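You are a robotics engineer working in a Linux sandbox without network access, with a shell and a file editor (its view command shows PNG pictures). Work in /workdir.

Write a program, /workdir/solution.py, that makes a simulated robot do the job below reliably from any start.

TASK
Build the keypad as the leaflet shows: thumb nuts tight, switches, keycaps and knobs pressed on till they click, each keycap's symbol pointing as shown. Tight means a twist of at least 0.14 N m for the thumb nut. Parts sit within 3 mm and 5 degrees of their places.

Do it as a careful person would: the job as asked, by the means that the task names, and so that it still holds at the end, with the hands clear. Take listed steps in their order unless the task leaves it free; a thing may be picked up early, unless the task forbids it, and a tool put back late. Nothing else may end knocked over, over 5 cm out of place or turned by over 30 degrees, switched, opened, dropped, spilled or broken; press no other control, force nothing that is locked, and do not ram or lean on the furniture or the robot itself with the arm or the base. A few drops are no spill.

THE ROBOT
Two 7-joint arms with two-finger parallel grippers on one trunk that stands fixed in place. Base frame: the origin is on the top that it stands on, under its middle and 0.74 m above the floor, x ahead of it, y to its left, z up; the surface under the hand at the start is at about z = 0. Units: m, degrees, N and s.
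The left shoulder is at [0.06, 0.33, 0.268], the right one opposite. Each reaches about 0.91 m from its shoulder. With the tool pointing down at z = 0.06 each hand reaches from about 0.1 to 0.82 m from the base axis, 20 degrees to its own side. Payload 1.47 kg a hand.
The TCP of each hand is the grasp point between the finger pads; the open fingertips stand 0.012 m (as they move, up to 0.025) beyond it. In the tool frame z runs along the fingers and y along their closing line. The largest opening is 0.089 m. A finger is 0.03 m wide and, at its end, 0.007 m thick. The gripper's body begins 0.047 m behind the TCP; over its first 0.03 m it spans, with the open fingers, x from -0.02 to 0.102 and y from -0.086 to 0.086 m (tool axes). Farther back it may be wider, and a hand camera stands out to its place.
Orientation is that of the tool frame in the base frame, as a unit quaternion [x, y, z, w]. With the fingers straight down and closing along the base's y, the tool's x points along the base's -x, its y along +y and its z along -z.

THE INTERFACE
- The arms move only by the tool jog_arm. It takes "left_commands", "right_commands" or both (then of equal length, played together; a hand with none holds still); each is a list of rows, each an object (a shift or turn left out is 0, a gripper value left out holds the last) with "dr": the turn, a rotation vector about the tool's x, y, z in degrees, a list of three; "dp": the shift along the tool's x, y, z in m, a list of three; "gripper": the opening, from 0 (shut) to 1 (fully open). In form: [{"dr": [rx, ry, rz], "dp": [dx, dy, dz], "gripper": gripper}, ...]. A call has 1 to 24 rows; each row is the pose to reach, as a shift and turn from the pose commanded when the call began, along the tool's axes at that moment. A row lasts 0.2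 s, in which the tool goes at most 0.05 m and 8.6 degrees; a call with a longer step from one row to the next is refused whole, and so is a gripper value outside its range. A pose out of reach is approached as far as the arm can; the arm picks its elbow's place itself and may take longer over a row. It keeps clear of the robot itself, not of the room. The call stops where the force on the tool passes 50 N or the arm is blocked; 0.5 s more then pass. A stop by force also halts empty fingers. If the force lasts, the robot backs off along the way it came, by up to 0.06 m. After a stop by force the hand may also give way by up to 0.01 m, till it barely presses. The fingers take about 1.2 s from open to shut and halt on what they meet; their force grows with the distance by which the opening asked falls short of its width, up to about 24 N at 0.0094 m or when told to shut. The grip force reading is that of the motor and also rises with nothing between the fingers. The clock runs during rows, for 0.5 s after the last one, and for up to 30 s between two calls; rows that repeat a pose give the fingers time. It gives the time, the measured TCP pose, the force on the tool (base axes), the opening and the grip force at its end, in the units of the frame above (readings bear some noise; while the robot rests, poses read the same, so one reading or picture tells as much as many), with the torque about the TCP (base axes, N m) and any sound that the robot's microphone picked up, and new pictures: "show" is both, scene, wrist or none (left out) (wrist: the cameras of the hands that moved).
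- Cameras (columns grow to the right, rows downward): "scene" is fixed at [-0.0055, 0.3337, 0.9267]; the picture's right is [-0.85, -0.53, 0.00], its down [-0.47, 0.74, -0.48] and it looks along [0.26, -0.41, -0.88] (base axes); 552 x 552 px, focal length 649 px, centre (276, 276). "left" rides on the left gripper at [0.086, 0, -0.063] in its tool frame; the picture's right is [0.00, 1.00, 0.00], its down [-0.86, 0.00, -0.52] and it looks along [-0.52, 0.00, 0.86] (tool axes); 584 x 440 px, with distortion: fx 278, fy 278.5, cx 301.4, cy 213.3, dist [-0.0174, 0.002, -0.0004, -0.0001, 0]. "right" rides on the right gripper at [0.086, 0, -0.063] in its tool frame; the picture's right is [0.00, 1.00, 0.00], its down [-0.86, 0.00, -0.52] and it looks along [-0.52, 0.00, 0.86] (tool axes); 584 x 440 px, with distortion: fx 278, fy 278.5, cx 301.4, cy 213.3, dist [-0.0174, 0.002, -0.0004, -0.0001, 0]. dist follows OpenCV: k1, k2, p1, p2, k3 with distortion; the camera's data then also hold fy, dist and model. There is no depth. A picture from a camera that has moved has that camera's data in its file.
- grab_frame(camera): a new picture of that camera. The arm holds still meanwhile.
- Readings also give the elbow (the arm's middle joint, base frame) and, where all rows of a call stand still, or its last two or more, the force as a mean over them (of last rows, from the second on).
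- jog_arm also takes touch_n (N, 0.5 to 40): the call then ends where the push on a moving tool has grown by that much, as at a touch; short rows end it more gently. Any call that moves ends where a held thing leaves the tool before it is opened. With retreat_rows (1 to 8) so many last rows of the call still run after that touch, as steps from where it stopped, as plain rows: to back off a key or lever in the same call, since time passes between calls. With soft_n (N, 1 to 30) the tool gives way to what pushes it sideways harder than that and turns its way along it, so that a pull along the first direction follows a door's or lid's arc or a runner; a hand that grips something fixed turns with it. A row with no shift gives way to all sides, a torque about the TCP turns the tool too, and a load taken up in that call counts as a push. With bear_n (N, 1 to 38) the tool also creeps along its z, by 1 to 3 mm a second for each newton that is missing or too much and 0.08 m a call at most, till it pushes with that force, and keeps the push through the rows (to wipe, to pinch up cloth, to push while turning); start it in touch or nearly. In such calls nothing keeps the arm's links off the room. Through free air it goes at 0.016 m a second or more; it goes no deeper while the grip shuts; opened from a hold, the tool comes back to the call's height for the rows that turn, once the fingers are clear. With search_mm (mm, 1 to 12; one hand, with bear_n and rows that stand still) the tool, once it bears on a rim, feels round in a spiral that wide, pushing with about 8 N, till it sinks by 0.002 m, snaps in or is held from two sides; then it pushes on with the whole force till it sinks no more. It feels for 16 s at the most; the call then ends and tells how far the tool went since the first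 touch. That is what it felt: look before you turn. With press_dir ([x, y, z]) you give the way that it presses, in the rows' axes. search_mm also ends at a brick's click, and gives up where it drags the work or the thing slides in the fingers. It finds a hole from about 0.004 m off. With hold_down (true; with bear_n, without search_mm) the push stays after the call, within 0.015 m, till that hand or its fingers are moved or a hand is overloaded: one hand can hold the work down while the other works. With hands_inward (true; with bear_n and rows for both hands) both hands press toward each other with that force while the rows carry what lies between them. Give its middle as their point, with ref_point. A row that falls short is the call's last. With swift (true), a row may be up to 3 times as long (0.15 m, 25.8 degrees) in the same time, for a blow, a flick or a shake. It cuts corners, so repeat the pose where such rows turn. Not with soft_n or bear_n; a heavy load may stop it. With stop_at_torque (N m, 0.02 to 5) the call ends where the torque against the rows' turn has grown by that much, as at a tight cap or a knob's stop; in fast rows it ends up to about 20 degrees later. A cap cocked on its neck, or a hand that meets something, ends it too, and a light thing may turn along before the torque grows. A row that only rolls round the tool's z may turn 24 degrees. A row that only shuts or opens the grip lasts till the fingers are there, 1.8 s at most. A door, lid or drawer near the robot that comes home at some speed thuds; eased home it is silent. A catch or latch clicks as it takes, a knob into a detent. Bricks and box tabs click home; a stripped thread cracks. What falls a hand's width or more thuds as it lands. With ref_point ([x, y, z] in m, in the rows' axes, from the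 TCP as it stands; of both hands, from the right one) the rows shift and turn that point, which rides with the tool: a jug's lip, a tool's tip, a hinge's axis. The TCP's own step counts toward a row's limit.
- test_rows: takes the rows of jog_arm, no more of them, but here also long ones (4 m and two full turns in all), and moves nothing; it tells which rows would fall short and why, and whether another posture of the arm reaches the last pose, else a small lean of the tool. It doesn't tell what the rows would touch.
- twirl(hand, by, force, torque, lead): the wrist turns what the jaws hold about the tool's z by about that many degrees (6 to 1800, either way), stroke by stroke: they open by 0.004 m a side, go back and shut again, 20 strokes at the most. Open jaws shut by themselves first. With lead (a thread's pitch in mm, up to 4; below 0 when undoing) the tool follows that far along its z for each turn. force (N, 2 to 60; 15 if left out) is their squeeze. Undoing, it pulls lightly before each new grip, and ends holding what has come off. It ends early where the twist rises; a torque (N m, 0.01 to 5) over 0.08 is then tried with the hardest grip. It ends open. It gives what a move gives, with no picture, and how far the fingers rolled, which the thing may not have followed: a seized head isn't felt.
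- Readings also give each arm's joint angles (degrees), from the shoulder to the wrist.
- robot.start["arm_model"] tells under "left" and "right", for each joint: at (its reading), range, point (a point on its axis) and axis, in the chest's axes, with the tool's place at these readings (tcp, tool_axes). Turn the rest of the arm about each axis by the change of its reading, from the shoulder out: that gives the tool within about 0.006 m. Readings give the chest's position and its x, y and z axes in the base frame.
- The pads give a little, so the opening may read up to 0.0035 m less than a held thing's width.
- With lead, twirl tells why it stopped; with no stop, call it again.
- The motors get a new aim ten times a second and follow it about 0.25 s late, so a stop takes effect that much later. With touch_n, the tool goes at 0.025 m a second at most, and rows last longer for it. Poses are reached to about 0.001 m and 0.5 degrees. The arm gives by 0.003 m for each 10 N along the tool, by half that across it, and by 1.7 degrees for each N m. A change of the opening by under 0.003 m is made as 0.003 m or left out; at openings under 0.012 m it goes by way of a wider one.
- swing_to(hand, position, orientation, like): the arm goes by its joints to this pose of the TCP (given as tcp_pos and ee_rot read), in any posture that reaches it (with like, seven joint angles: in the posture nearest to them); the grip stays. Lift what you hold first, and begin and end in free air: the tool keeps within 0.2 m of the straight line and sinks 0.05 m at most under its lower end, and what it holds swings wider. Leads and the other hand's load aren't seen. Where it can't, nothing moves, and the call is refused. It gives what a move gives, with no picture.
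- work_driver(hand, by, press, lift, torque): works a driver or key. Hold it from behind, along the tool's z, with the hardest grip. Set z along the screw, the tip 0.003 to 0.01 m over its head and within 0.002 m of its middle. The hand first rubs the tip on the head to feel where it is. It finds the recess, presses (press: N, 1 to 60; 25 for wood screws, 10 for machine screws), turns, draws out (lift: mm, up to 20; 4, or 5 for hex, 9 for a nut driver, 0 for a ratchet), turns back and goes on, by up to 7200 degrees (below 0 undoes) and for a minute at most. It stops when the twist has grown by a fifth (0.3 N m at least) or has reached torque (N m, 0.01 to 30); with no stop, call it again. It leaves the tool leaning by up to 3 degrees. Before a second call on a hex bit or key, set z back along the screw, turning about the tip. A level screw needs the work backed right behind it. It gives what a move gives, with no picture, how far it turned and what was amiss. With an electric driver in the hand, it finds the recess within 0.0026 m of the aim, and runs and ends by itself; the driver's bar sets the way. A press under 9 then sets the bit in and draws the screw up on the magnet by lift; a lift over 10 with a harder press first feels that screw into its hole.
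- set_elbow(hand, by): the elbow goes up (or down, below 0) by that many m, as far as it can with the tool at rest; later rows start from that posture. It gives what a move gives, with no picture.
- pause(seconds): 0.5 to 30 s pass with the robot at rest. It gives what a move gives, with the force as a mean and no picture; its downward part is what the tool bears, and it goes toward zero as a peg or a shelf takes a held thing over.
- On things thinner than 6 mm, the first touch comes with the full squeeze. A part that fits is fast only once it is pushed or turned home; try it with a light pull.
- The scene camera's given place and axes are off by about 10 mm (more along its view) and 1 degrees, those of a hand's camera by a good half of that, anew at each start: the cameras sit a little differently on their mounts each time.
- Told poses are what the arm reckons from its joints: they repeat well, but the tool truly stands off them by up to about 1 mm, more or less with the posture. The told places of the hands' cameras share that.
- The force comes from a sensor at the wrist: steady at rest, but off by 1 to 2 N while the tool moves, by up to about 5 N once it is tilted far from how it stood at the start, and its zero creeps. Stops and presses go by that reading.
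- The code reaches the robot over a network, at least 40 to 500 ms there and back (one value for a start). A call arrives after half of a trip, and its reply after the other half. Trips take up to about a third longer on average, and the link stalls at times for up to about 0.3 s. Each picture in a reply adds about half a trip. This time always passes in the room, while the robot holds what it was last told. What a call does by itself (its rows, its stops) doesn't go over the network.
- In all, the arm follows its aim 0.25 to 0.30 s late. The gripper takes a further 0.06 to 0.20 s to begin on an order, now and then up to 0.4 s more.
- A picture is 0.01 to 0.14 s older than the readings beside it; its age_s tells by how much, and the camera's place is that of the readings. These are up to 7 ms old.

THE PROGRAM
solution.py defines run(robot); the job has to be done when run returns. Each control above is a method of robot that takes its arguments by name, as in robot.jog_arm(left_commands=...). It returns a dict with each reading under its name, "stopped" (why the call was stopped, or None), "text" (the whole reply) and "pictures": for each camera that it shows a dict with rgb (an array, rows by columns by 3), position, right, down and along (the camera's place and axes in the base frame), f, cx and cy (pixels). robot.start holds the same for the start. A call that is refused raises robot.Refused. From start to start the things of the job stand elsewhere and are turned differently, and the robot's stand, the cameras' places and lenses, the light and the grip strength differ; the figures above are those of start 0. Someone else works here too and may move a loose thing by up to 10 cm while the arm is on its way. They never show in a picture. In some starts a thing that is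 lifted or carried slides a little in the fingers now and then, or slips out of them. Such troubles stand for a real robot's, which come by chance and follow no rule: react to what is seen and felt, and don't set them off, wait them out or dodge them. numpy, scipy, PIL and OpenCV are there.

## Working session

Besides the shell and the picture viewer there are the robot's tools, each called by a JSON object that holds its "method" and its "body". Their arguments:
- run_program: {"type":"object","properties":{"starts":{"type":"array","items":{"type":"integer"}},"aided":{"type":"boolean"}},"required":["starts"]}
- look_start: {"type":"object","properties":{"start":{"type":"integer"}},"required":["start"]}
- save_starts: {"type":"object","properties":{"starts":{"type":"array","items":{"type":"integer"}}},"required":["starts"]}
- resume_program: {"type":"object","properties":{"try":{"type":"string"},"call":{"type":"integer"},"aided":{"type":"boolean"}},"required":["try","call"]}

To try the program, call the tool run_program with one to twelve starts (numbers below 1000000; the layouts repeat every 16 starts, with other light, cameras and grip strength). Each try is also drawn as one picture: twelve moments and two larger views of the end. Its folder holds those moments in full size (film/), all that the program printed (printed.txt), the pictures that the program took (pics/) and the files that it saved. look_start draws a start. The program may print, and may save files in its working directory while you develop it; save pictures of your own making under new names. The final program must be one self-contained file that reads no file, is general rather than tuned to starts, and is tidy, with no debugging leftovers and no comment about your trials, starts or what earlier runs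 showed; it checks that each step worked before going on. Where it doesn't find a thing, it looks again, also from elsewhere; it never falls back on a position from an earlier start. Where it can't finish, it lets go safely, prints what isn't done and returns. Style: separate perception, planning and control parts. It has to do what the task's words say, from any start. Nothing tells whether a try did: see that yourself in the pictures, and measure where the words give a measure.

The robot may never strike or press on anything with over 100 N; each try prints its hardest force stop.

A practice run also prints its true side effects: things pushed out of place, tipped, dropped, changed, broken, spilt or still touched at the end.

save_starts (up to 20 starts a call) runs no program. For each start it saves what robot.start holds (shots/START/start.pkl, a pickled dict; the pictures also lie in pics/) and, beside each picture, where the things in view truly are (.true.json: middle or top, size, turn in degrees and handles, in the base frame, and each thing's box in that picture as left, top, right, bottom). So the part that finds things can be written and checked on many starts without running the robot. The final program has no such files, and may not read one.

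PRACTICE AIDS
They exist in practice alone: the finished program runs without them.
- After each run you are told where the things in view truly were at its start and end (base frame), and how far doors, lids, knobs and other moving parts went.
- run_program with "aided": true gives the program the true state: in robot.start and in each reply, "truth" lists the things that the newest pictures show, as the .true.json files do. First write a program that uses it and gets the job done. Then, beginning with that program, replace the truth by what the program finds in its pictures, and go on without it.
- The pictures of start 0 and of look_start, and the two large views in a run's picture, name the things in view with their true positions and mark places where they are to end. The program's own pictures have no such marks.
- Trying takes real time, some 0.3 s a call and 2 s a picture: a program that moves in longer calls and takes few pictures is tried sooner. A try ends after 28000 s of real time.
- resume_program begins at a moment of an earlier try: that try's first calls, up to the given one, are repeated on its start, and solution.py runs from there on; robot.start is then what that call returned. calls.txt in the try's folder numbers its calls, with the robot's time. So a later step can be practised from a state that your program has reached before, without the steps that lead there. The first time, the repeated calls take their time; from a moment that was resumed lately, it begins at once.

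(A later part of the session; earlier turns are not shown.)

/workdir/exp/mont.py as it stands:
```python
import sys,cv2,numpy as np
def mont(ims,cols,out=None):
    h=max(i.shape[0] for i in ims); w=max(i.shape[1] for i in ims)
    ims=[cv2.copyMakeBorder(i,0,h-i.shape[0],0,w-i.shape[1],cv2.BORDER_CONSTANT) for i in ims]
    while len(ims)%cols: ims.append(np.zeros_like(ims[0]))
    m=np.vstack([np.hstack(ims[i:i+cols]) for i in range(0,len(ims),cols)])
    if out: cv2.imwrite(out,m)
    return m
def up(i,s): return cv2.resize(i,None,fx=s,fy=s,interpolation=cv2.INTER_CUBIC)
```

```bash
cd /workdir && cat src/g_job.py
```

```text
# ==========================================================================
# The job
# ==========================================================================

# Poses of the left hand as x, y, z and heading; those of the right hand mirror them.
SURVEY = ((0.30, 0.33, 0.22, 100), (0.36, 0.25, 0.22, 30), (0.36, 0.03, 0.22, 0),
          (0.24, 0.14, 0.22, 100), (0.22, 0.22, 0.24, 180), (0.13, 0.11, 0.24, 190),
          (0.33, 0.06, 0.22, 200), (0.33, 0.08, 0.22, 265))
PARKING = (0.3, 0.5, 0.3, 120)
# Offsets in mm, along the tool's x and y, at which a part is tried in its site.
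FEELING = ((0, 0), (0.8, 0), (-0.8, 0), (0, 0.8), (0, -0.8), (1.6, 0), (-1.6, 0), (0.8, 0.8),
           (-0.8, -0.8), (0.8, -0.8), (-0.8, 0.8))
ATTEMPTS = 10
PRESS_FORCES = (22, 28, 34)
NUT_TORQUE = 0.2


def mirrored(hand, x, y, z, yaw):
    side = 1 if hand == "left" else -1
    return tool_pose((x, side * y, z), side * yaw)


class Job:
    def __init__(self, robot):
        self.arms = {hand: Arm(robot, hand) for hand in HANDS}
        self.room = Room()
        self.views, self.surveys, self.stale = [], 0, True
        self.busy_hand = None

    # ---- Getting about and taking stock

    def straighten(self, arm):
        """Takes an empty hand high into the open air, and sets its arm's posture right."""
        place = open_air(arm.hand, arm.aim, 0.22)
        if not arm.follow(arm.route(arm.aim, place, Obstacles(self.room)) or []) or arm.aim[2, 3] < 0.2:
            arm.rise(max(0.22 - arm.aim[2, 3], 0))
        arm.swing(place)

    def park(self, arm):
        place = mirrored(arm.hand, *PARKING)
        if gap(arm.aim, place) > 0.01:
            obstacles = Obstacles(self.room)
            if not arm.route(arm.aim, place, obstacles):
                self.straighten(arm)
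            arm.fly([place], obstacles)

    def use(self, hand):
        """The arm of that hand, in a good posture and with the other one out of its way."""
        arm, self.busy_hand = self.arms[hand], hand
        self.park(self.arms[HANDS[hand == "left"]])
        if arm.twisted:
            self.straighten(arm)
        return arm

    def survey(self, site=None):
        """Looks the table over with both hands, each time from slightly other places."""
        turns, rise = (0, 12, -12)[self.surveys % 3], (0, 0.02)[self.surveys // 3 % 2]
        obstacles, views = Obstacles(self.room), {hand: [] for hand in HANDS}
        for hand in sorted(HANDS, key=lambda hand: hand != self.busy_hand):
            arm = self.use(hand)
            for x, y, z, yaw in SURVEY:
                way = arm.route(arm.aim, mirrored(hand, x, y, z + rise, yaw + turns), obstacles)
                if way and arm.follow(way):
                    if arm.opening < FULL_OPENING - 0.002:
                        arm.grip(FULL_OPENING)
                    views[hand].append(arm.look())
        self.views = views["left"] + views["right"]
        if not self.surveys:
            calibrate(views)
        self.room.read(self.views, site)
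        if PLATE_SITE in self.room.fitted:
            for kind in filter(self.room.missing, SMALL):
                self.room.find_strays(kind, self.views)
        self.surveys, self.stale = self.surveys + 1, False

    def persist(self, step, site=None):
        """Runs a step till it works; after each setback, frees the hands and takes stock."""
        for _ in range(ATTEMPTS):
            try:
                if self.stale:
                    self.free_hands()
                    self.survey(site)
                step(site)
                return True
            except Setback as setback:
                print(f"Trying again, as {setback}.")
                self.stale = True
        return False

    def free_hands(self):
        for arm in self.arms.values():
            if arm.aim[2, 3] < 0.09:
                arm.rise(0.04)
            if arm.load:
                self.set_down(arm)

    # ---- Taking parts and setting them down

    def choose(self, parts, site):
        """The best of the parts and the best grasp for it that an arm can really reach."""
        options = [(grasp, part) for part in parts for grasp in grasps(
            part, site, self.room, Obstacles(self.room, part), self.busy_hand)[:40]]
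        obstacles = Obstacles(self.room)
        for grasp, part in sorted(options, key=lambda option: option[0].cost)[:40]:
            arm, above = self.use(grasp.hand), shift(z=HOVER) @ grasp.tool
            way = routes(arm.hand, arm.aim, above, arm.outline, obstacles)[0] + [grasp.tool, above]
            if grasp.purpose == "fit":
                goal = self.goal(site, grasp.spin, invert(grasp.tool) @ part.pose, site.z)
                way += routes(arm.hand, above, shift(z=HOVER) @ goal, arm.outline, obstacles)[0] + [goal]
            if arm.reaches(way):
                return part, grasp
        raise Setback(f"no grasp for the {parts[0].kind} is in reach")

    def take(self, part, grasp):
        """Picks a part up; tells False, with the hand still empty, if it lies another way round."""
        arm, room, views = self.arms[grasp.hand], self.room, []
        obstacles, blockers, tool = Obstacles(room), room.blockers_near(part), grasp.tool
        arm.fly(lookouts(grasp, part, obstacles), obstacles)
        arm.grip(grasp.opening)
        for height in (0.02, None):
            before = part.middle
            views.append(arm.look())
            if not part.look_closer(views, blockers):
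                room.mirages.append(before)
                raise Setback(f"the {part.kind} isn't where it was")
            if np.linalg.norm(rotation_vector(invert(before) @ part.middle)) > 25 and not part.toppled:
                return False
            tool = carried_along(tool, before, part.middle)
            if height:
                arm.move(shift(z=arm.aim[2, 3] - tool[2, 3]) @ tool)
                arm.move(shift(z=height) @ tool)
        room.failed_grasps.append(tool)
        if arm.creep([shift(z=0.017) @ tool, tool], 4):
            if arm.pose[2, 3] - tool[2, 3] > 3 * MM:
                raise Setback(f"something is in the way of the fingers at the {part.kind}")
            arm.rise(0.7 * MM)
        arm.grip(0)
        if not 0.6 * grasp.width < arm.opening < grasp.width + 3 * MM:
            arm.release(0.012)
            raise Setback(f"the fingers didn't close on the {part.kind}")
        room.failed_grasps.pop()
        held = invert(tool) @ part.pose
        held[:3, 3] += (invert(arm.pose) @ tool)[:3, 3] * (1, 0, 1)
        quality, seen = see_in_hand(part, held, arm.look(), resting=True)
        if quality < 0.3 and grasp.purpose == "fit":
            arm.release(0.012)
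            raise Setback(f"the {part.kind} doesn't sit right in the fingers")
        arm.load = Load(part, round(arm.opening, 3), seen if part.kind in WIDE else held, seen)
        if part in room.loose:
            room.loose.remove(part)
        arm.rise()
        return True

    def set_down(self, arm, flip=False):
        load, room = arm.load, self.room
        places = resting_places(load, arm.hand, arm.aim, room, flip)
        obstacles = Obstacles(room, load.part)
        while places:
            above = arm.fly([shift(z=0.03) @ place for place in places[:8]], obstacles)
            goal = shift(z=-0.03) @ above
            arm.move(shift(z=0.02) @ goal)
            arm.creep([shift(z=-4 * MM) @ goal], 2)
            if arm.pose[2, 3] - goal[2, 3] < 6 * MM:
                break
            arm.rise(0.03)
            places = [place for place in places if gap(place, goal) > 0.04]
        pose = arm.pose @ load.held
        if flip or not load.part.toppled:
            middle = pose @ load.part.shape.middle
            pose = flat_pose(*middle[:2, 3], 0, heading(arm.pose) if flip else yaw_of(pose))
        load.part.pose = pose
        arm.release(0.012)
        arm.rise()
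        if load.part is not room.case:
            room.loose.append(load.part)

    def move_aside(self, part):
        for cover in self.room.lying_on(part):
            self.move_aside(cover)
        part, grasp = self.choose([part], None)
        if self.take(part, grasp):
            self.set_down(self.arms[grasp.hand], grasp.purpose == "flip")

    def fetch(self, site):
        """Gets a part for a site into a hand, in a grip that can fit it: (arm, spin)."""
        room = self.room
        for _ in range(6):
            parts = [part for part in room.loose if part.kind == site.kind]
            if not parts:
                raised = [part for part in room.loose if part.kind in ("board", "plate")
                          and part.corners[:, 2].max() > part.shape.size[2] + 4 * MM]
                if raised and self.surveys > 1:
                    self.move_aside(max(raised, key=lambda part: part.middle[2, 3]))
                raise Setback(f"no {site.kind} is in sight")
            free = [part for part in parts if not room.lying_on(part)]
            if not free:
                self.move_aside(room.lying_on(parts[0])[0])
                continue
            part, grasp = self.choose(free, site)
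            if self.take(part, grasp):
                if grasp.purpose == "fit":
                    return self.arms[grasp.hand], grasp.spin
                self.set_down(self.arms[grasp.hand], grasp.purpose == "flip")
        raise Setback(f"the {site.kind} can't be held in a way to fit it")

    # ---- Working at the keypad

    def goal(self, site, spin, held, z):
        """The tool pose that holds a part over its site, with its foot at a height in mm."""
        return (self.room.case.pose @ shift(site.x * MM, site.y * MM, z * MM) @ turn("z", spin)
                @ invert(held))

    def height(self, arm):
        """How many millimetres the foot of an arm's load is above that of the case."""
        return ((arm.pose @ arm.load.held)[2, 3] - self.room.case.pose[2, 3]) / MM

    def sight(self, arm):
        """Checks in one picture how the load sits in the fingers and where the keypad stands."""
        load, view = arm.load, arm.look()
        quality, seen = see_in_hand(load.part, load.seen, view, resting=False)
        slide = invert(load.seen) @ seen
        distance, angle = np.linalg.norm(slide[:3, 3]), np.linalg.norm(rotation_vector(slide))
        if quality < 0.3:
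            raise Setback(f"the {load.part.kind} has shifted in the fingers")
        if load.part.kind in WIDE or distance > 0.5 * MM or angle > 2:
            load.held, load.seen = load.held @ slide, seen
        view.hide_behind(load.part.shape, arm.pose @ load.held)
        if not self.room.track_keypad([view]):
            raise Setback("the keypad isn't where it was")

    def hover(self, arm, site, spin):
        """Brings the load over its site, with a fresh look at both on the way."""
        def goal(z):
            return self.goal(site, spin, arm.load.held, z)

        obstacles = Obstacles(self.room)
        if site in (BOARD_SITE, PLATE_SITE):
            sides = [shift(*self.room.case.pose[:3, 1] * side) @ goal(site.rim + 15)
                     for side in (0.045, -0.045)]
            arm.fly(sorted(sides, key=lambda side: obstacles.risk(transform(side, arm.outline))
                           + strain(arm.hand, side)), obstacles)
            self.sight(arm)
            arm.move(goal(site.rim + 15))
            arm.move(goal(site.rim + 8))
        else:
            arm.fly([goal(52)], obstacles)
            arm.move(goal(site.rim + 8))
            self.sight(arm)

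    def lower(self, arm, site, spin):
        """Lets the load down till it bears in its site; on a rim, it feels round for the way in."""
        self.hover(arm, site, spin)
        for aside in FEELING:
            def goal(z):
                return self.goal(site, spin, arm.load.held, z) @ shift(*np.multiply(aside, MM))

            arm.creep([goal(site.rim + 2.5), goal(site.z - 2)], 3)
            if self.height(arm) > site.rim + 2.5:
                raise Setback(f"something lies in the way of the {site.kind}")
            if self.height(arm) > site.entered:
                arm.creep([shift(z=(site.z - 2 - self.height(arm)) * MM) @ arm.pose], 7)
            if self.height(arm) <= site.entered:
                return
            arm.rise((site.rim + 3 - self.height(arm)) * MM)
        raise Setback(f"the {site.kind} doesn't find its way in")

    def over(self, site, z):
        """An arm, and the pose in which its empty hand has its fingertips at z (mm) over a site."""
        obstacles = Obstacles(self.room)
        options = [(hand, self.room.case.pose @ tool_pose(
            (site.x * MM, site.y * MM, z * MM + tip_reach(0.02)), yaw))
            for hand in HANDS for yaw in range(0, 360, 90)]
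        for hand, tool in sorted(options, key=lambda option: 0.6 * (option[0] != self.busy_hand)
                                 + fitting_cost(*option, 0.022, self.room, obstacles)):
            arm = self.use(hand)
            way = arm.route(arm.aim, tool, obstacles)
            if way and arm.follow(way):
                return arm
        raise Setback(f"the place of the {site.kind} is out of reach")

    def check(self, arm, site):
        """Looks at a site from where the hand is: the part there, with its offset from the seat."""
        view, room = arm.look(), self.room
        cover = [] if site in room.fitted else Part(site.kind, room.case.pose @ site.seat).blockers
        if site.kind in SMALL and not room.track_keypad([view], blockers=cover):
            raise Setback("the keypad isn't where it was")
        part = room.inspect(site, [view])
        if part is None:
            raise Setback(f"the {site.kind} isn't in its place")
        if site not in room.fitted:
            room.on_site = part
        return invert(room.case.pose @ site.seat) @ part.pose

    def clear_keypad(self):
        if self.room.case is None:
            raise Setback("the case isn't in sight")
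        for part in self.room.lying_on(self.room.case):
            self.move_aside(part)

    # ---- The steps of the leaflet

    def place_case(self, _):
        self.clear_keypad()
        if not workable(self.room.case.pose, self.room):
            self.move_aside(self.room.case)
            self.survey()

    def lay_in(self, site):
        room = self.room
        if room.on_site is None:
            self.clear_keypad()
            arm, spin = self.fetch(site)
            self.lower(arm, site, spin)
            arm.release(0.012)
            arm.rise()
        else:
            arm = self.over(site, 80)
        offset = self.check(arm, site)
        if np.linalg.norm(offset[:3, 3]) > 2.5 * MM or tilt_of(offset) > 2.5:
            part, room.on_site = room.on_site, None
            room.loose.append(part)
            self.move_aside(part)
            raise Setback(f"the {site.kind} didn't lie flat in its place")
        room.take_in(site)

    def screw(self, site, tighten):
        """Turns a nut down till it is just short of its seat, or till it is tight."""
        tight = False
        for _ in range(8):
            arm = self.over(site, 55)
            arm.grip(0.032)
            rest = self.check(arm, site)[2, 3] / MM
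            if tight and rest < 1.5 or not tighten and rest < 1:
                return
            tips = (site.z + rest + SMALL_HOLDS["nut"][0]) * MM + tip_reach(0.022)
            tool = self.room.case.pose @ tool_pose(
                (site.x * MM, site.y * MM, tips), heading(invert(self.room.case.pose) @ arm.pose))
            arm.move(shift(z=0.016) @ tool)
            if arm.creep([shift(z=0.013) @ tool, tool], 4):
                raise Setback("something is in the way of the fingers at the nut")
            turns = (rest + (1.5 if tighten else -0.5)) / NUT_PITCH
            tight = arm.twirl(min(360 * turns, 1000), NUT_TORQUE)
            arm.rise(0.025)
        raise Setback("a nut doesn't run down")

    def start_nut(self, site):
        if self.room.on_site is None:
            self.clear_keypad()
            arm, spin = self.fetch(site)
            self.lower(arm, site, spin)
            arm.twirl(900, NUT_TORQUE)
            arm.rise(0.025)
        self.screw(site, tighten=False)
        self.room.take_in(site)

    def tighten_nuts(self, _):
        for site in (NUT_SITES[1], NUT_SITES[0], NUT_SITES[1]):
            self.screw(site, tighten=True)

    def click_on(self, site):
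        room = self.room
        if room.on_site is None:
            self.clear_keypad()
            arm, spin = self.fetch(site)
            self.lower(arm, site, spin)
            clicked = arm.reports("snap") or any(map(arm.press, PRESS_FORCES))
            arm.release(0.007)
        else:
            arm = self.over(site, 60)
            arm.grip(0)
            arm.creep([shift(z=-0.03) @ arm.pose], 3)
            clicked = any(map(arm.press, PRESS_FORCES))
            arm.rise(0.01)
            arm.grip(0.03)
        arm.rise(0.03)
        offset = self.check(arm, site)
        if not clicked and offset[2, 3] > 0.6 * MM:
            raise Setback(f"the {site.kind} didn't click")
        room.take_in(site)

    def steps(self):
        yield "the case", self.place_case, None
        for site in (WEIGHT_SITE, BOARD_SITE, PLATE_SITE):
            yield f"the {site.kind}", self.lay_in, site
        yield "a look at what the large parts hid", self.survey, None
        for site in NUT_SITES:
            yield "a thumb nut", self.start_nut, site
        yield "tightening the thumb nuts", self.tighten_nuts, None
        for site in CLICK_SITES:
            yield f"a {site.kind}" + " keycap" * (site.kind in CAP_COLOURS), self.click_on, site

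    def build(self):
        """Goes through the steps; gives the names of those that aren't done."""
        steps = list(self.steps())
        while steps and self.persist(*steps[0][1:]):
            steps.pop(0)
        return [name for name, _, _ in steps]

    def withdraw(self):
        self.free_hands()
        for arm in self.arms.values():
            self.park(arm)


def run(robot):
    job = Job(robot)
    undone = job.build()
    try:
        job.withdraw()
    except Setback as setback:
        print(f"The hands aren't clear, as {setback}.")
    print("Not done: " + ", ".join(undone) if undone else "The keypad is built.")
```

```bash
cd /workdir && cat exp/dev.py exp/lib.py exp/vw.py exp/ed.py
```

```text
# ---------------------------------------------------------------- development only
import pickle, os, time, traceback
np.set_printoptions(suppress=True, linewidth=220, precision=2)
KIND={'keypad case':'case','switch plate':'plate','circuit board':'board','brass weight':'weight','key switch':'switch','thumb nut':'nut','dial knob':'knob'}
def kind_of(t): return KIND.get(t['name'],t['name'].split()[0])
class Spy:
    def __init__(s, robot):
        s.r=robot; s.start=robot.start; s.Refused=robot.Refused; s.n=0; s.truth=robot.start.get('truth'); s.t=0
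    def __getattr__(s, name):
        f=getattr(s.r,name)
        def call(**kw):
            s.n+=1
            try: r=f(**kw)
            except s.Refused as e: log('REFUSED',name,str(e)[:200]); raise
            if r.get('truth'): s.truth=r['truth']
            s.t=r.get('t',s.t)
            if name=='test_rows':
                if 'every row is in reach' not in r['text']: log('  short',re.sub(r'row [\d, ]+ \(','(',re.sub(r'\s+',' ',r['text']))[:130])
            elif name!='grab_frame':
                ex=[l.replace("the force on the tool changed by as much as was asked; the commanded pose now lies on the row's line, as far along as the tool got",'touch').replace('; the commanded pose is now the measured one','') for l in r['text'].split('\n') if not l.startswith(('left_','right_','chest','t:','left joints','right joints'))]
                h=kw.get('hand') or ('left' if 'left_commands' in kw else 'right')
                if ex or 'bear_n' in kw or 'touch_n' in kw or name!='jog_arm':
                    a=JOB.arms[h]; s_=''
                    if a.load and JOB.room.case is not None:
                        P=make_pose(Rotation.from_quat(r[h+'_ee_rot']).as_matrix(),r[h+'_tcp_pos']); s_='part %s'%pp(invert(JOB.room.case.pose)@P@a.load.held)
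                    log('  ',name[:5],h[0],{k:v for k,v in kw.items() if 'commands' not in k and k not in('hand','lead','like','position','orientation')},'z %.1f'%(r[h+'_tcp_pos'][2]*1e3),'F',r[h+'_wrist_force'],'w %.1f'%(1e3*r[h+'_grip_width']),s_,[x[:200] for x in ex])
            return r
        return call
SPY=JOB=None; LOG=open('log.txt','w'); NV=[0]
def log(*a): print(f'[{SPY.n} {SPY.t:.0f}s v{NV[0]-1}]',*a,file=LOG,flush=True)
def pp(p): return np.r_[p[:3,3]*1e3,rotation_vector(p@turn('z',-yaw_of(p)))[:2],yaw_of(p)]
def near_truth(part):
    T=[t for t in SPY.truth or [] if kind_of(t)==part.kind]
    if not T: return ''
    t=min(T,key=lambda t:np.linalg.norm(t['centre']-part.middle[:3,3])); return 'true d%s yaw %s tilt %s'%((t['centre']-part.middle[:3,3])*1e3,t['yaw'],t['tilt'])
def room_state(r):
    P=lambda p: None if p is None else (p.kind,p.pose)
    return dict(case=P(r.case),fitted=[SITES.index(s) for s in r.fitted],loose=[P(p) for p in r.loose],on_site=P(r.on_site),failed=list(r.failed_grasps),mirages=list(r.mirages))
def hook(cls,name,after=None,before=None):
    f=getattr(cls,name) if not isinstance(cls,dict) else cls[name]
    def g(*a,**k):
        c=before(*a,**k) if before else None
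        r=f(*a,**k)
        if after: after(r,c,*a,**k)
        return r
    if isinstance(cls,dict): cls[name]=g
    else: setattr(cls,name,g)
def _look(v,c,a):
    v.index=NV[0]; NV[0]+=1; L=a.load
    pickle.dump(dict(pic=v.picture,hand=a.hand,tool=v.tool,opening=v.opening,mount=a.lens.mount,grey=a.lens.grey,truth=SPY.truth,n=SPY.n,room=room_state(JOB.room),load=L and (L.part.kind,L.held,L.seen),joints=a.reading('joint angles')),open(f'view{v.index:03d}.pkl','wb'))
hook(Arm,'look',_look)
def _closer(r,c,p,views,bl): log('  closer',p.kind,r,'sup %.2f'%support(p.shape,p.pose,views,bl),'d',pp(invert(c)@p.pose),'z %.1f'%(p.pose[2,3]*1e3),'col %.2f'%colour_share(p,views,bl),near_truth(p),
    *(['turns',np.array([support(p.shape,p.pose@turn('z',y),views,bl) for y in (0,90,180,270)])] if p.kind in CAP_COLOURS else []))
hook(Part,'look_closer',_closer,lambda p,*a:p.pose)
def _track(r,c,room,views,guess=None,blockers=()): log('  track',r,'sup %.2f'%support(room.keypad,room.case.pose,views,blockers),'d',pp(invert(c)@room.case.pose)[[0,1,2,5]],'z %.1f'%(room.case.pose[2,3]*1e3))
hook(Room,'track_keypad',_track,lambda r,*a,**k:r.case.pose)
def _inspect(r,c,room,site,views): log('  inspect',site.kind,*(['none'] if r is None else [pp(invert(room.case.pose@site.seat)@r.pose),'sup %.2f'%support(r.shape,r.pose,views),'col %.2f'%colour_share(r,views),near_truth(r)]))
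hook(Room,'inspect',_inspect)
def _inhand(r,c,part,held,view,resting): log('  inhand',part.kind,'rest' if resting else 'air','sup %.2f'%r[0],'d(tool)',(r[1][:3,3]-held[:3,3])*1e3,rotation_vector(r[1]@invert(held)),near_truth(Part(part.kind,view.tool@r[1])))
hook(globals(),'see_in_hand',_inhand)
def _survey(r,c,job,site=None):
    room=job.room; log('SURVEY',job.surveys,'cpu %.0f'%(time.process_time()-c),'views',len(job.views),'case',room.case and pp(room.case.pose)[[0,1,2,5]],'missing',{k:room.missing(k) for k in COUNTS if room.missing(k)},'odd',[(p.kind,pp(p.pose)) for p in room.loose if tilt_of(p.pose)>3 or p.toppled or p.pose[2,3]>0.004])
    pickle.dump(dict(room=room_state(room),clutter=room.clutter,views=[v.index for v in job.views],lens={h:(a.lens.mount,a.lens.grey) for h,a in job.arms.items()}),open(f'survey{job.surveys}.pkl','wb'))
hook(Job,'survey',_survey,lambda *a:time.process_time())
def _choose(r,c,job,parts,site): p,g=r; log('CHOOSE',p.kind,pp(p.pose)[[0,1,2,5]],g.hand,g.purpose,'cost %.1f'%g.cost,'head %.0f wrist %.0f tilt %.0f'%(heading(g.tool),wrist_angle(g.hand,g.tool),tilt_of(g.tool)),'open %.0f'%(g.opening*1e3),'spin %.0f'%g.spin,'J',job.arms[g.hand].reading('joint angles'))
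hook(Job,'choose',_choose)
hook(Job,'set_down',lambda r,c,job,arm,flip=False: log('SET DOWN',c.kind,pp(c.pose),'flip' if flip else ''),lambda job,arm,flip=False: arm.load.part)
def _step(job,step,site=None):
    k=len(STEPS); STEPS.append(0); log('STEP',k,step.__name__,site and (site.kind,site.x,site.y),'call',SPY.n)
    pickle.dump(dict(n=SPY.n,room=room_state(job.room),clutter=job.room.clutter,surveys=job.surveys,stale=job.stale,busy=job.busy_hand,arms={h:(a.aim,a.aim_samples,a.lens.mount,a.lens.grey) for h,a in job.arms.items()}),open(f'step{k:02d}.pkl','wb'))
STEPS=[]; hook(Job,'persist',None,_step)
_si=Setback.__init__
def _sinit(s,*a): _si(s,*a); log('SETBACK',*a)
Setback.__init__=_sinit
def load_room(room,d):
    P=lambda p: None if p is None else Part(*p)
    room.case,room.loose=P(d['case']),[P(p) for p in d['loose']]; room.failed_grasps,room.mirages=d['failed'],d['mirages']
    for i in d['fitted']: room.take_in(SITES[i])
    room.on_site=P(d['on_site'])
ATTEMPTS=4; RESUME=None; LAST=99; EXPERIMENT=None
_ji=Job.__init__
def _jinit(job,robot):
    global JOB; _ji(job,robot); JOB=job
    first=0
    if RESUME:
        first=RESUME[1]; d=pickle.load(open(f'/workdir/runs/{RESUME[0]}/step{first:02d}.pkl','rb')); SPY.n=d['n']; STEPS.extend([0]*first)
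        load_room(job.room,d['room']); job.room.clutter=d['clutter']; job.surveys,job.stale,job.busy_hand=d['surveys'],d['stale'],d['busy']
        for h,a in job.arms.items(): a.aim,a.aim_samples,a.lens.mount,a.lens.grey=d['arms'][h]
    steps=list(job.steps())[first:LAST+1]; job.steps=lambda: steps
    if EXPERIMENT: EXPERIMENT(job)
Job.__init__=_jinit
_run=run
def run(robot):
    global SPY; SPY=Spy(robot); t0=time.time()
    try: _run(SPY)
    except Exception: log(traceback.format_exc()); print(traceback.format_exc()[-900:])
    log('END real %.0f cpu %.0f'%(time.time()-t0,time.process_time()))
import sys,pickle,glob,time; sys.path.insert(0,'/workdir/exp')
for f in sorted(glob.glob('/workdir/src/[a-z]_*.py')): exec(compile(open(f).read(),f,'exec'))
from mont import *
np.set_printoptions(suppress=True,linewidth=200,precision=2)
def draw(v,items,scale=3,box=None,col=None):
    im=cv2.resize((255*(v.rgb[:,:,::-1]/255.)**0.7).astype(np.uint8),None,fx=scale,fy=scale,interpolation=cv2.INTER_CUBIC); U=[]
    for shape,pose in items:
        o=Outline(v,shape,pose); off,cl=o.measure(1.5)
        if len(off): U.append(o.pixels)
        for u,a,c in zip(o.pixels,off,cl): cv2.circle(im,tuple(np.round((u+0.5)*scale-0.5).astype(int)),1 if scale>2 else 0,(0,255,0) if abs(a)<0.9 and c>0.4 else (0,0,255),-1)
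    if box:
        c=((U[0].min(0)+U[0].max(0))/2*scale) if U else np.array(im.shape[1::-1])/2; im=cv2.getRectSubPix(im,box,tuple(map(float,c)))
    return im
def load_views(run):
    L=pickle.load(open(f'/workdir/runs/{run}/log.pkl','rb')); lens={h:Lens() for h in HANDS}; V=[]
    for d in L:
        if d['hand'] in HANDS:
            v=View(d['pic'],lens[d['hand']],make_pose(d['R'],d['p']),d['w']); v.hand=d['hand']; v.name=d['name']; V.append(v)
    return L,V,lens
KIND={'keypad case':'case','switch plate':'plate','circuit board':'board','brass weight':'weight','key switch':'switch','thumb nut':'nut','dial knob':'knob'}
def truths(L):
    T={}
    for d in L:
        for t in d['truth'] or []:
            k=KIND.get(t['name'],t['name'].split()[0] if 'keycap' in t['name'] else None)
            if k: T[k,tuple(t['centre'])]=dict(t,kind=k)
    return list(T.values())
SURVEYS=['004_start0']+['006_start%d'%s for s in (1,2,3,5,6,9,11,13,14,15)]
def survey(run):
    P=pickle.load(open('/workdir/exp/prep.pkl','rb'))[run]; L,V,lens=load_views(run)
    for h in HANDS: lens[h].mount=P['mount'][h]; lens[h].grey=P['grey'][h]
    return V,P['T'],P['large']
import sys,glob,cv2,pickle; sys.path.insert(0,'/workdir/exp')
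from mont import *
# vw.py run cols scale crop idx...
run=sorted(glob.glob(f'/workdir/runs/{sys.argv[1]}*'))[-1]; cols=int(sys.argv[2]); S=float(sys.argv[3]); c=[int(x) for x in sys.argv[4].split(',')] if sys.argv[4]!='-' else [0,0,584,440]; ims=[]
idx=[]
for a in sys.argv[5:]:
    idx+=list(range(int(a.split('-')[0]),int(a.split('-')[1])+1)) if '-' in a else [int(a)]
for i in idx:
    try: d=pickle.load(open(f'{run}/view{i:03d}.pkl','rb'))
    except FileNotFoundError: continue
    im=d['pic']['rgb'] if 'rgb' in d['pic'] else cv2.imdecode(d['png'],1)
    im=(255*(im[c[1]:c[3],c[0]:c[2],::-1]/255.)**0.7).astype(np.uint8); im=cv2.resize(im,None,fx=S,fy=S,interpolation=cv2.INTER_CUBIC if S>=1 else cv2.INTER_AREA); cv2.putText(im,f"{i} n{d['n']}",(4,16),0,0.55,(0,255,255),1); ims.append(im)
mont(ims,min(cols,len(ims)),'/workdir/v/a.png')
def sub(path, old, new, count=1):
    p='/workdir/src/'+path if '/' not in path else '/workdir/'+path
    s=open(p).read()
    assert s.count(old)>=1, ('missing', path, old[:70])
    assert count==0 or s.count(old)==count, ('count', s.count(old), old[:70])
    open(p,'w').write(s.replace(old,new))
def block(path, start, end, new):
    p='/workdir/src/'+path if '/' not in path else '/workdir/'+path
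    s=open(p).read(); assert s.count(start)==1,('start',s.count(start),start); i=s.index(start); j=s.index(end,i+len(start)) if end else len(s)
    open(p,'w').write(s[:i]+new+s[j:])
```

```bash
cd /workdir && cut -c1-200 runs/022_start10/log.txt | head -80; python3 exp/vw.py 022_start10 2 1.2 - 50 51 68 85
```

```text
[0 0s v-1] STEP 0 place_case None call 0
[55 56s v15] SURVEY 1 cpu 28 views 16 case [ 303.68 -129.45   -0.36  -89.09] missing {} odd [('plate', array([ 434.92, -204.68,   13.79,   -0.  ,   -0.  ,  -89.94]))]
[55 56s v15] STEP 1 lay_in ('weight', 0, 0) call 55
[56 56s v15] CHOOSE weight [340.41  97.07   0.7    4.83] right fit cost 0.5 head 5 wrist 308 tilt 0 open 40 spin 0 J [-21.4, -36.2, 55.2, 135.8, 31.0, 69.9, 101.3]
[61 93s v16]   closer weight True sup 0.91 d [ 0.11 -0.18 -0.79 -0.   -0.   -0.1 ] z -0.1 col 1.00 true d[0.47 0.09 1.19] yaw 5.0 tilt 0
[64 95s v17]   closer weight True sup 0.87 d [ 1.53  0.12 -0.77  0.    0.    0.19] z -0.9 col 1.00 true d[-1.04 -0.16  1.96] yaw 5.0 tilt 0
[65 98s v17]    jog_a r {'touch_n': 4} z 27.6 F [0.3, 0.1, 0.2] w 39.7  []
[67 99s v18]   inhand weight rest sup 0.71 d(tool) [-0.72 -0.14  0.  ] [-0.    0.   -0.47] true d[-1.85  0.11  1.97] yaw 5.0 tilt 0
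[72 105s v19]   inhand weight air sup 0.82 d(tool) [ 1.32  0.07 -1.38] [0.47 0.46 0.29] true d[-0.27  0.65 -0.22] yaw -89.0 tilt 1
[72 105s v19]   track True sup 0.91 d [ 0.24  0.17  0.62 -0.  ] z 0.3
[73 107s v19]    jog_a r {'touch_n': 3} z 45.5 F [0.2, 0.0, 0.4] w 26.0 part [-0.2  -0.31 17.45  0.34 -0.02 -0.07] ['stopped in row 7 (right hand): touch']
[76 109s v20]   inspect weight [-0.14 -0.1  -0.82 -0.14 -0.72  0.19] sup 0.88 col 1.00 true d[ 0.24 -0.51  0.66] yaw -89.0 tilt 0
[76 109s v20] STEP 2 lay_in ('board', 0, 0) call 76
[79 114s v20]    swing r {} z 219.6 F [0.2, -0.1, -0.1] w 37.5  []
[80 114s v20] CHOOSE board [ 160.74   60.99   -0.58 -126.07] right fit cost 0.1 head -126 wrist 156 tilt 0 open 52 spin 0 J [39.4, -27.1, 0.0, 144.2, -0.1, 62.7, -51.5]
[84 120s v21]   closer board True sup 0.94 d [-0.32 -0.22  0.23  0.   -0.    0.19] z -0.3 col 0.84 true d[ 0.25 -0.38  1.24] yaw -126.0 tilt 0
[87 122s v22]   closer board True sup 0.94 d [-0.05  0.05  0.2   0.    0.   -0.03] z -0.1 col 0.84 true d[ 0.18 -0.39  1.04] yaw -126.0 tilt 0
[88 124s v22]    jog_a r {'touch_n': 4} z 31.8 F [0.2, -0.1, 0.2] w 51.5  []
[90 126s v23]   inhand board rest sup 0.94 d(tool) [-0.17  0.07 -0.26] [-0.41  0.47  0.07] true d[ 0.89 -0.4   1.09] yaw -126.0 tilt 0
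[94 129s v24]   inhand board air sup 0.93 d(tool) [ 0.03 -0.    0.01] [ 0.04 -0.02  0.02] true d[0.42 0.21 0.53] yaw -89.0 tilt 0
[94 129s v24]   track True sup 0.95 d [ 0.69 -0.44 -0.8   0.05] z -0.5
[97 134s v24]    jog_a r {'touch_n': 3} z 51.9 F [0.0, -0.2, 0.5] w 38.1 part [-0.24  0.68 20.35  0.12  0.04 -0.08] ['stopped in row 9 (right hand): touch']
[100 136s v25]   inspect board [-0.34  0.53  0.18  0.11 -0.16 -0.15] sup 0.89 col 0.88 true d[0.06 0.   1.26] yaw -89.0 tilt 0
[100 136s v25] STEP 3 lay_in ('plate', 0, 0) call 100
[101 136s v25] CHOOSE plate [ 434.92 -204.68   13.79  -89.94] right fit cost 0.1 head -90 wrist 252 tilt 0 open 72 spin 0 J [29.5, -24.1, 3.5, 162.0, 1.8, 42.4, -59.7]
[105 142s v26]   closer plate True sup 0.95 d [ 0.07 -0.25  0.34  0.    0.    0.1 ] z 14.1 col 0.68 true d[ 0.33 -0.26  0.37] yaw -90.0 tilt 0
[108 143s v27]   closer plate True sup 0.92 d [-0.06  0.34  0.25  0.    0.   -0.03] z 14.4 col 0.68 true d[-0.01 -0.32  0.12] yaw -90.0 tilt 0
[109 146s v27]    jog_a r {'touch_n': 4} z 34.1 F [0.0, 0.2, 0.1] w 71.6  []
[111 148s v28]   inhand plate rest sup 0.90 d(tool) [-0.34 -0.03  0.13] [ 0.07 -0.13 -0.13] true d[ 0.2  -0.01  0.25] yaw -90.0 tilt 0
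[115 150s v29]   inhand plate air sup 0.89 d(tool) [ 0.01 -0.04  0.01] [ 0.04 -0.01  0.01] true d[ 0.34  0.08 -0.84] yaw -89.0 tilt 0
[115 150s v29]   track True sup 0.64 d [-0.63  0.73  1.21 -0.11] z 0.7
[118 154s v29]    jog_a r {'touch_n': 3} z 54.1 F [0.1, -0.1, -0.9] w 58.0 part [ 0.21 -0.12 33.58 -0.1   0.02  0.09] ['stopped in row 7 (right hand): touch']
[119 156s v29]    jog_a r {'touch_n': 7} z 43.5 F [-0.8, -0.4, 1.5] w 58.0 part [-0.26  0.22 22.98 -0.02 -0.06  0.09] []
[122 158s v30]   inspect plate [-0.28  0.12 -1.14  0.07  0.    0.09] sup 0.94 col 0.68 true d[-0.26 -0.54 -0.03] yaw -89.0 tilt 0
[122 158s v30] STEP 4 g None call 122
[174 208s v46]   track True sup 0.78 d [-0.34 -0.02 -1.16  0.15] z -0.5
[174 208s v46] SURVEY 2 cpu 10 views 16 case [ 304.12 -129.4    -0.5   -89.01] missing {} odd []
[174 208s v46] STEP 5 start_nut ('nut', -84, 0) call 174
[177 221s v46]    swing l {} z 219.9 F [-0.3, 0.2, 0.5] w 88.7  []
[178 221s v46] CHOOSE nut [196.92 -83.72  -0.77  -0.  ] left fit cost 0.0 head 90 wrist 162 tilt 0 open 36 spin 90 J [40.4, -27.0, 2.1, 143.9, 1.3, 63.1, 138.8]
[182 228s v47]   closer nut True sup 0.73 d [ 0.    0.73  0.59  0.    0.   -0.  ] z -0.2 col 1.00 true d[ 0.08 -1.01  0.68] yaw -128.0 tilt 0
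[185 230s v48]   closer nut True sup 0.74 d [ 0.03 -0.11  0.08  0.    0.   -0.  ] z -0.1 col 0.56 true d[ 0.05 -0.9   0.6 ] yaw -128.0 tilt 0
[186 233s v48]    jog_a l {'touch_n': 4} z 28.4 F [-0.4, 0.2, 0.4] w 36.0  []
[188 234s v49]   inhand nut rest sup 0.85 d(tool) [ 0.79 -0.07 -0.  ] [-0. -0.  0.] true d[-0.07 -0.17  0.6 ] yaw -128.0 tilt 0
[193 238s v50]   inhand nut air sup 0.89 d(tool) [-0.01  0.07 -0.23] [-0.28 -0.7   0.  ] true d[ 0.01  0.1  -0.33] yaw -127.0 tilt 0
[193 238s v50]   track True sup 0.92 d [-0.09  0.18 -0.04 -0.26] z -0.5
[194 240s v50]    jog_a l {'touch_n': 3} z 59.7 F [-0.2, 0.3, -0.3] w 22.0 part [-84.27  -0.78  31.83   0.08  -0.08  89.92] ['stopped in row 6 (left hand): touch']
[195 300s v50]    twirl l {'by': 900.0, 'torque': 0.2} z 60.1 F [-0.4, -0.1, 0.3] w 34.1  ['fingers rolled: 900.0', 'strokes: 7']
[200 303s v51]   track True sup 0.87 d [-0.59 -0.62 -0.22  0.04] z -0.8
[200 303s v51]   inspect nut none
[200 303s v51] SETBACK the nut isn't in its place
[253 356s v67]   track True sup 0.84 d [-0.08 -0.01  0.04  0.14] z -0.7
[253 356s v67]   inspect nut [-0.03 -0.    3.66  0.    0.   -0.  ] sup 0.69 col 1.00 true d[ 0.68 -0.39 -0.44] yaw 51.0 tilt 0
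[253 356s v67] SURVEY 3 cpu 11 views 16 case [ 303.66 -128.64   -0.72  -89.09] missing {} odd []
[257 369s v68]   track True sup 0.99 d [-0.09  0.47  0.23  0.02] z -0.5
[257 369s v68]   inspect nut none
[257 369s v68] SETBACK the nut isn't in its place
[261 374s v68]    swing r {} z 220.1 F [0.1, 0.2, 0.0] w 31.9  []
[313 427s v84]   track True sup 0.84 d [ 0.08 -0.42  0.04 -0.01] z -0.5
[313 427s v84]   inspect nut [0.03 0.11 3.76 0.   0.   0.  ] sup 0.66 col 1.00 true d[ 0.53 -0.33 -0.81] yaw 51.0 tilt 0
[313 427s v84] SURVEY 4 cpu 11 views 16 case [ 303.72 -128.63   -0.45  -89.07] missing {} odd []
[316 440s v84]    swing l {} z 219.6 F [-0.3, 0.1, 0.5] w 88.7  []
[320 447s v85]   track True sup 0.90 d [-0.01  0.03 -0.44 -0.19] z -0.9
[320 447s v85]   inspect nut none
[320 447s v85] SETBACK the nut isn't in its place
[352 481s v93]    swing r {} z 219.6 F [0.2, -0.2, -0.1] w 88.7  []
[376 503s v101]   track True sup 0.80 d [ 0.31 -0.01  0.28  0.19] z -0.6
[376 503s v101]   inspect nut [ 0.13  0.1   3.7   0.   -0.    0.  ] sup 0.73 col 1.00 true d[ 0.51  0.07 -0.59] yaw 51.0 tilt 0
[376 503s v101] SURVEY 5 cpu 12 views 16 case [ 303.75 -128.93   -0.61  -89.07] missing {} odd []
[380 516s v102]   track True sup 0.99 d [ 0.02  0.2   0.2  -0.08] z -0.4
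[380 516s v102]   inspect nut none
[380 516s v102] SETBACK the nut isn't in its place
[384 522s v102] END real 465 cpu 79
```

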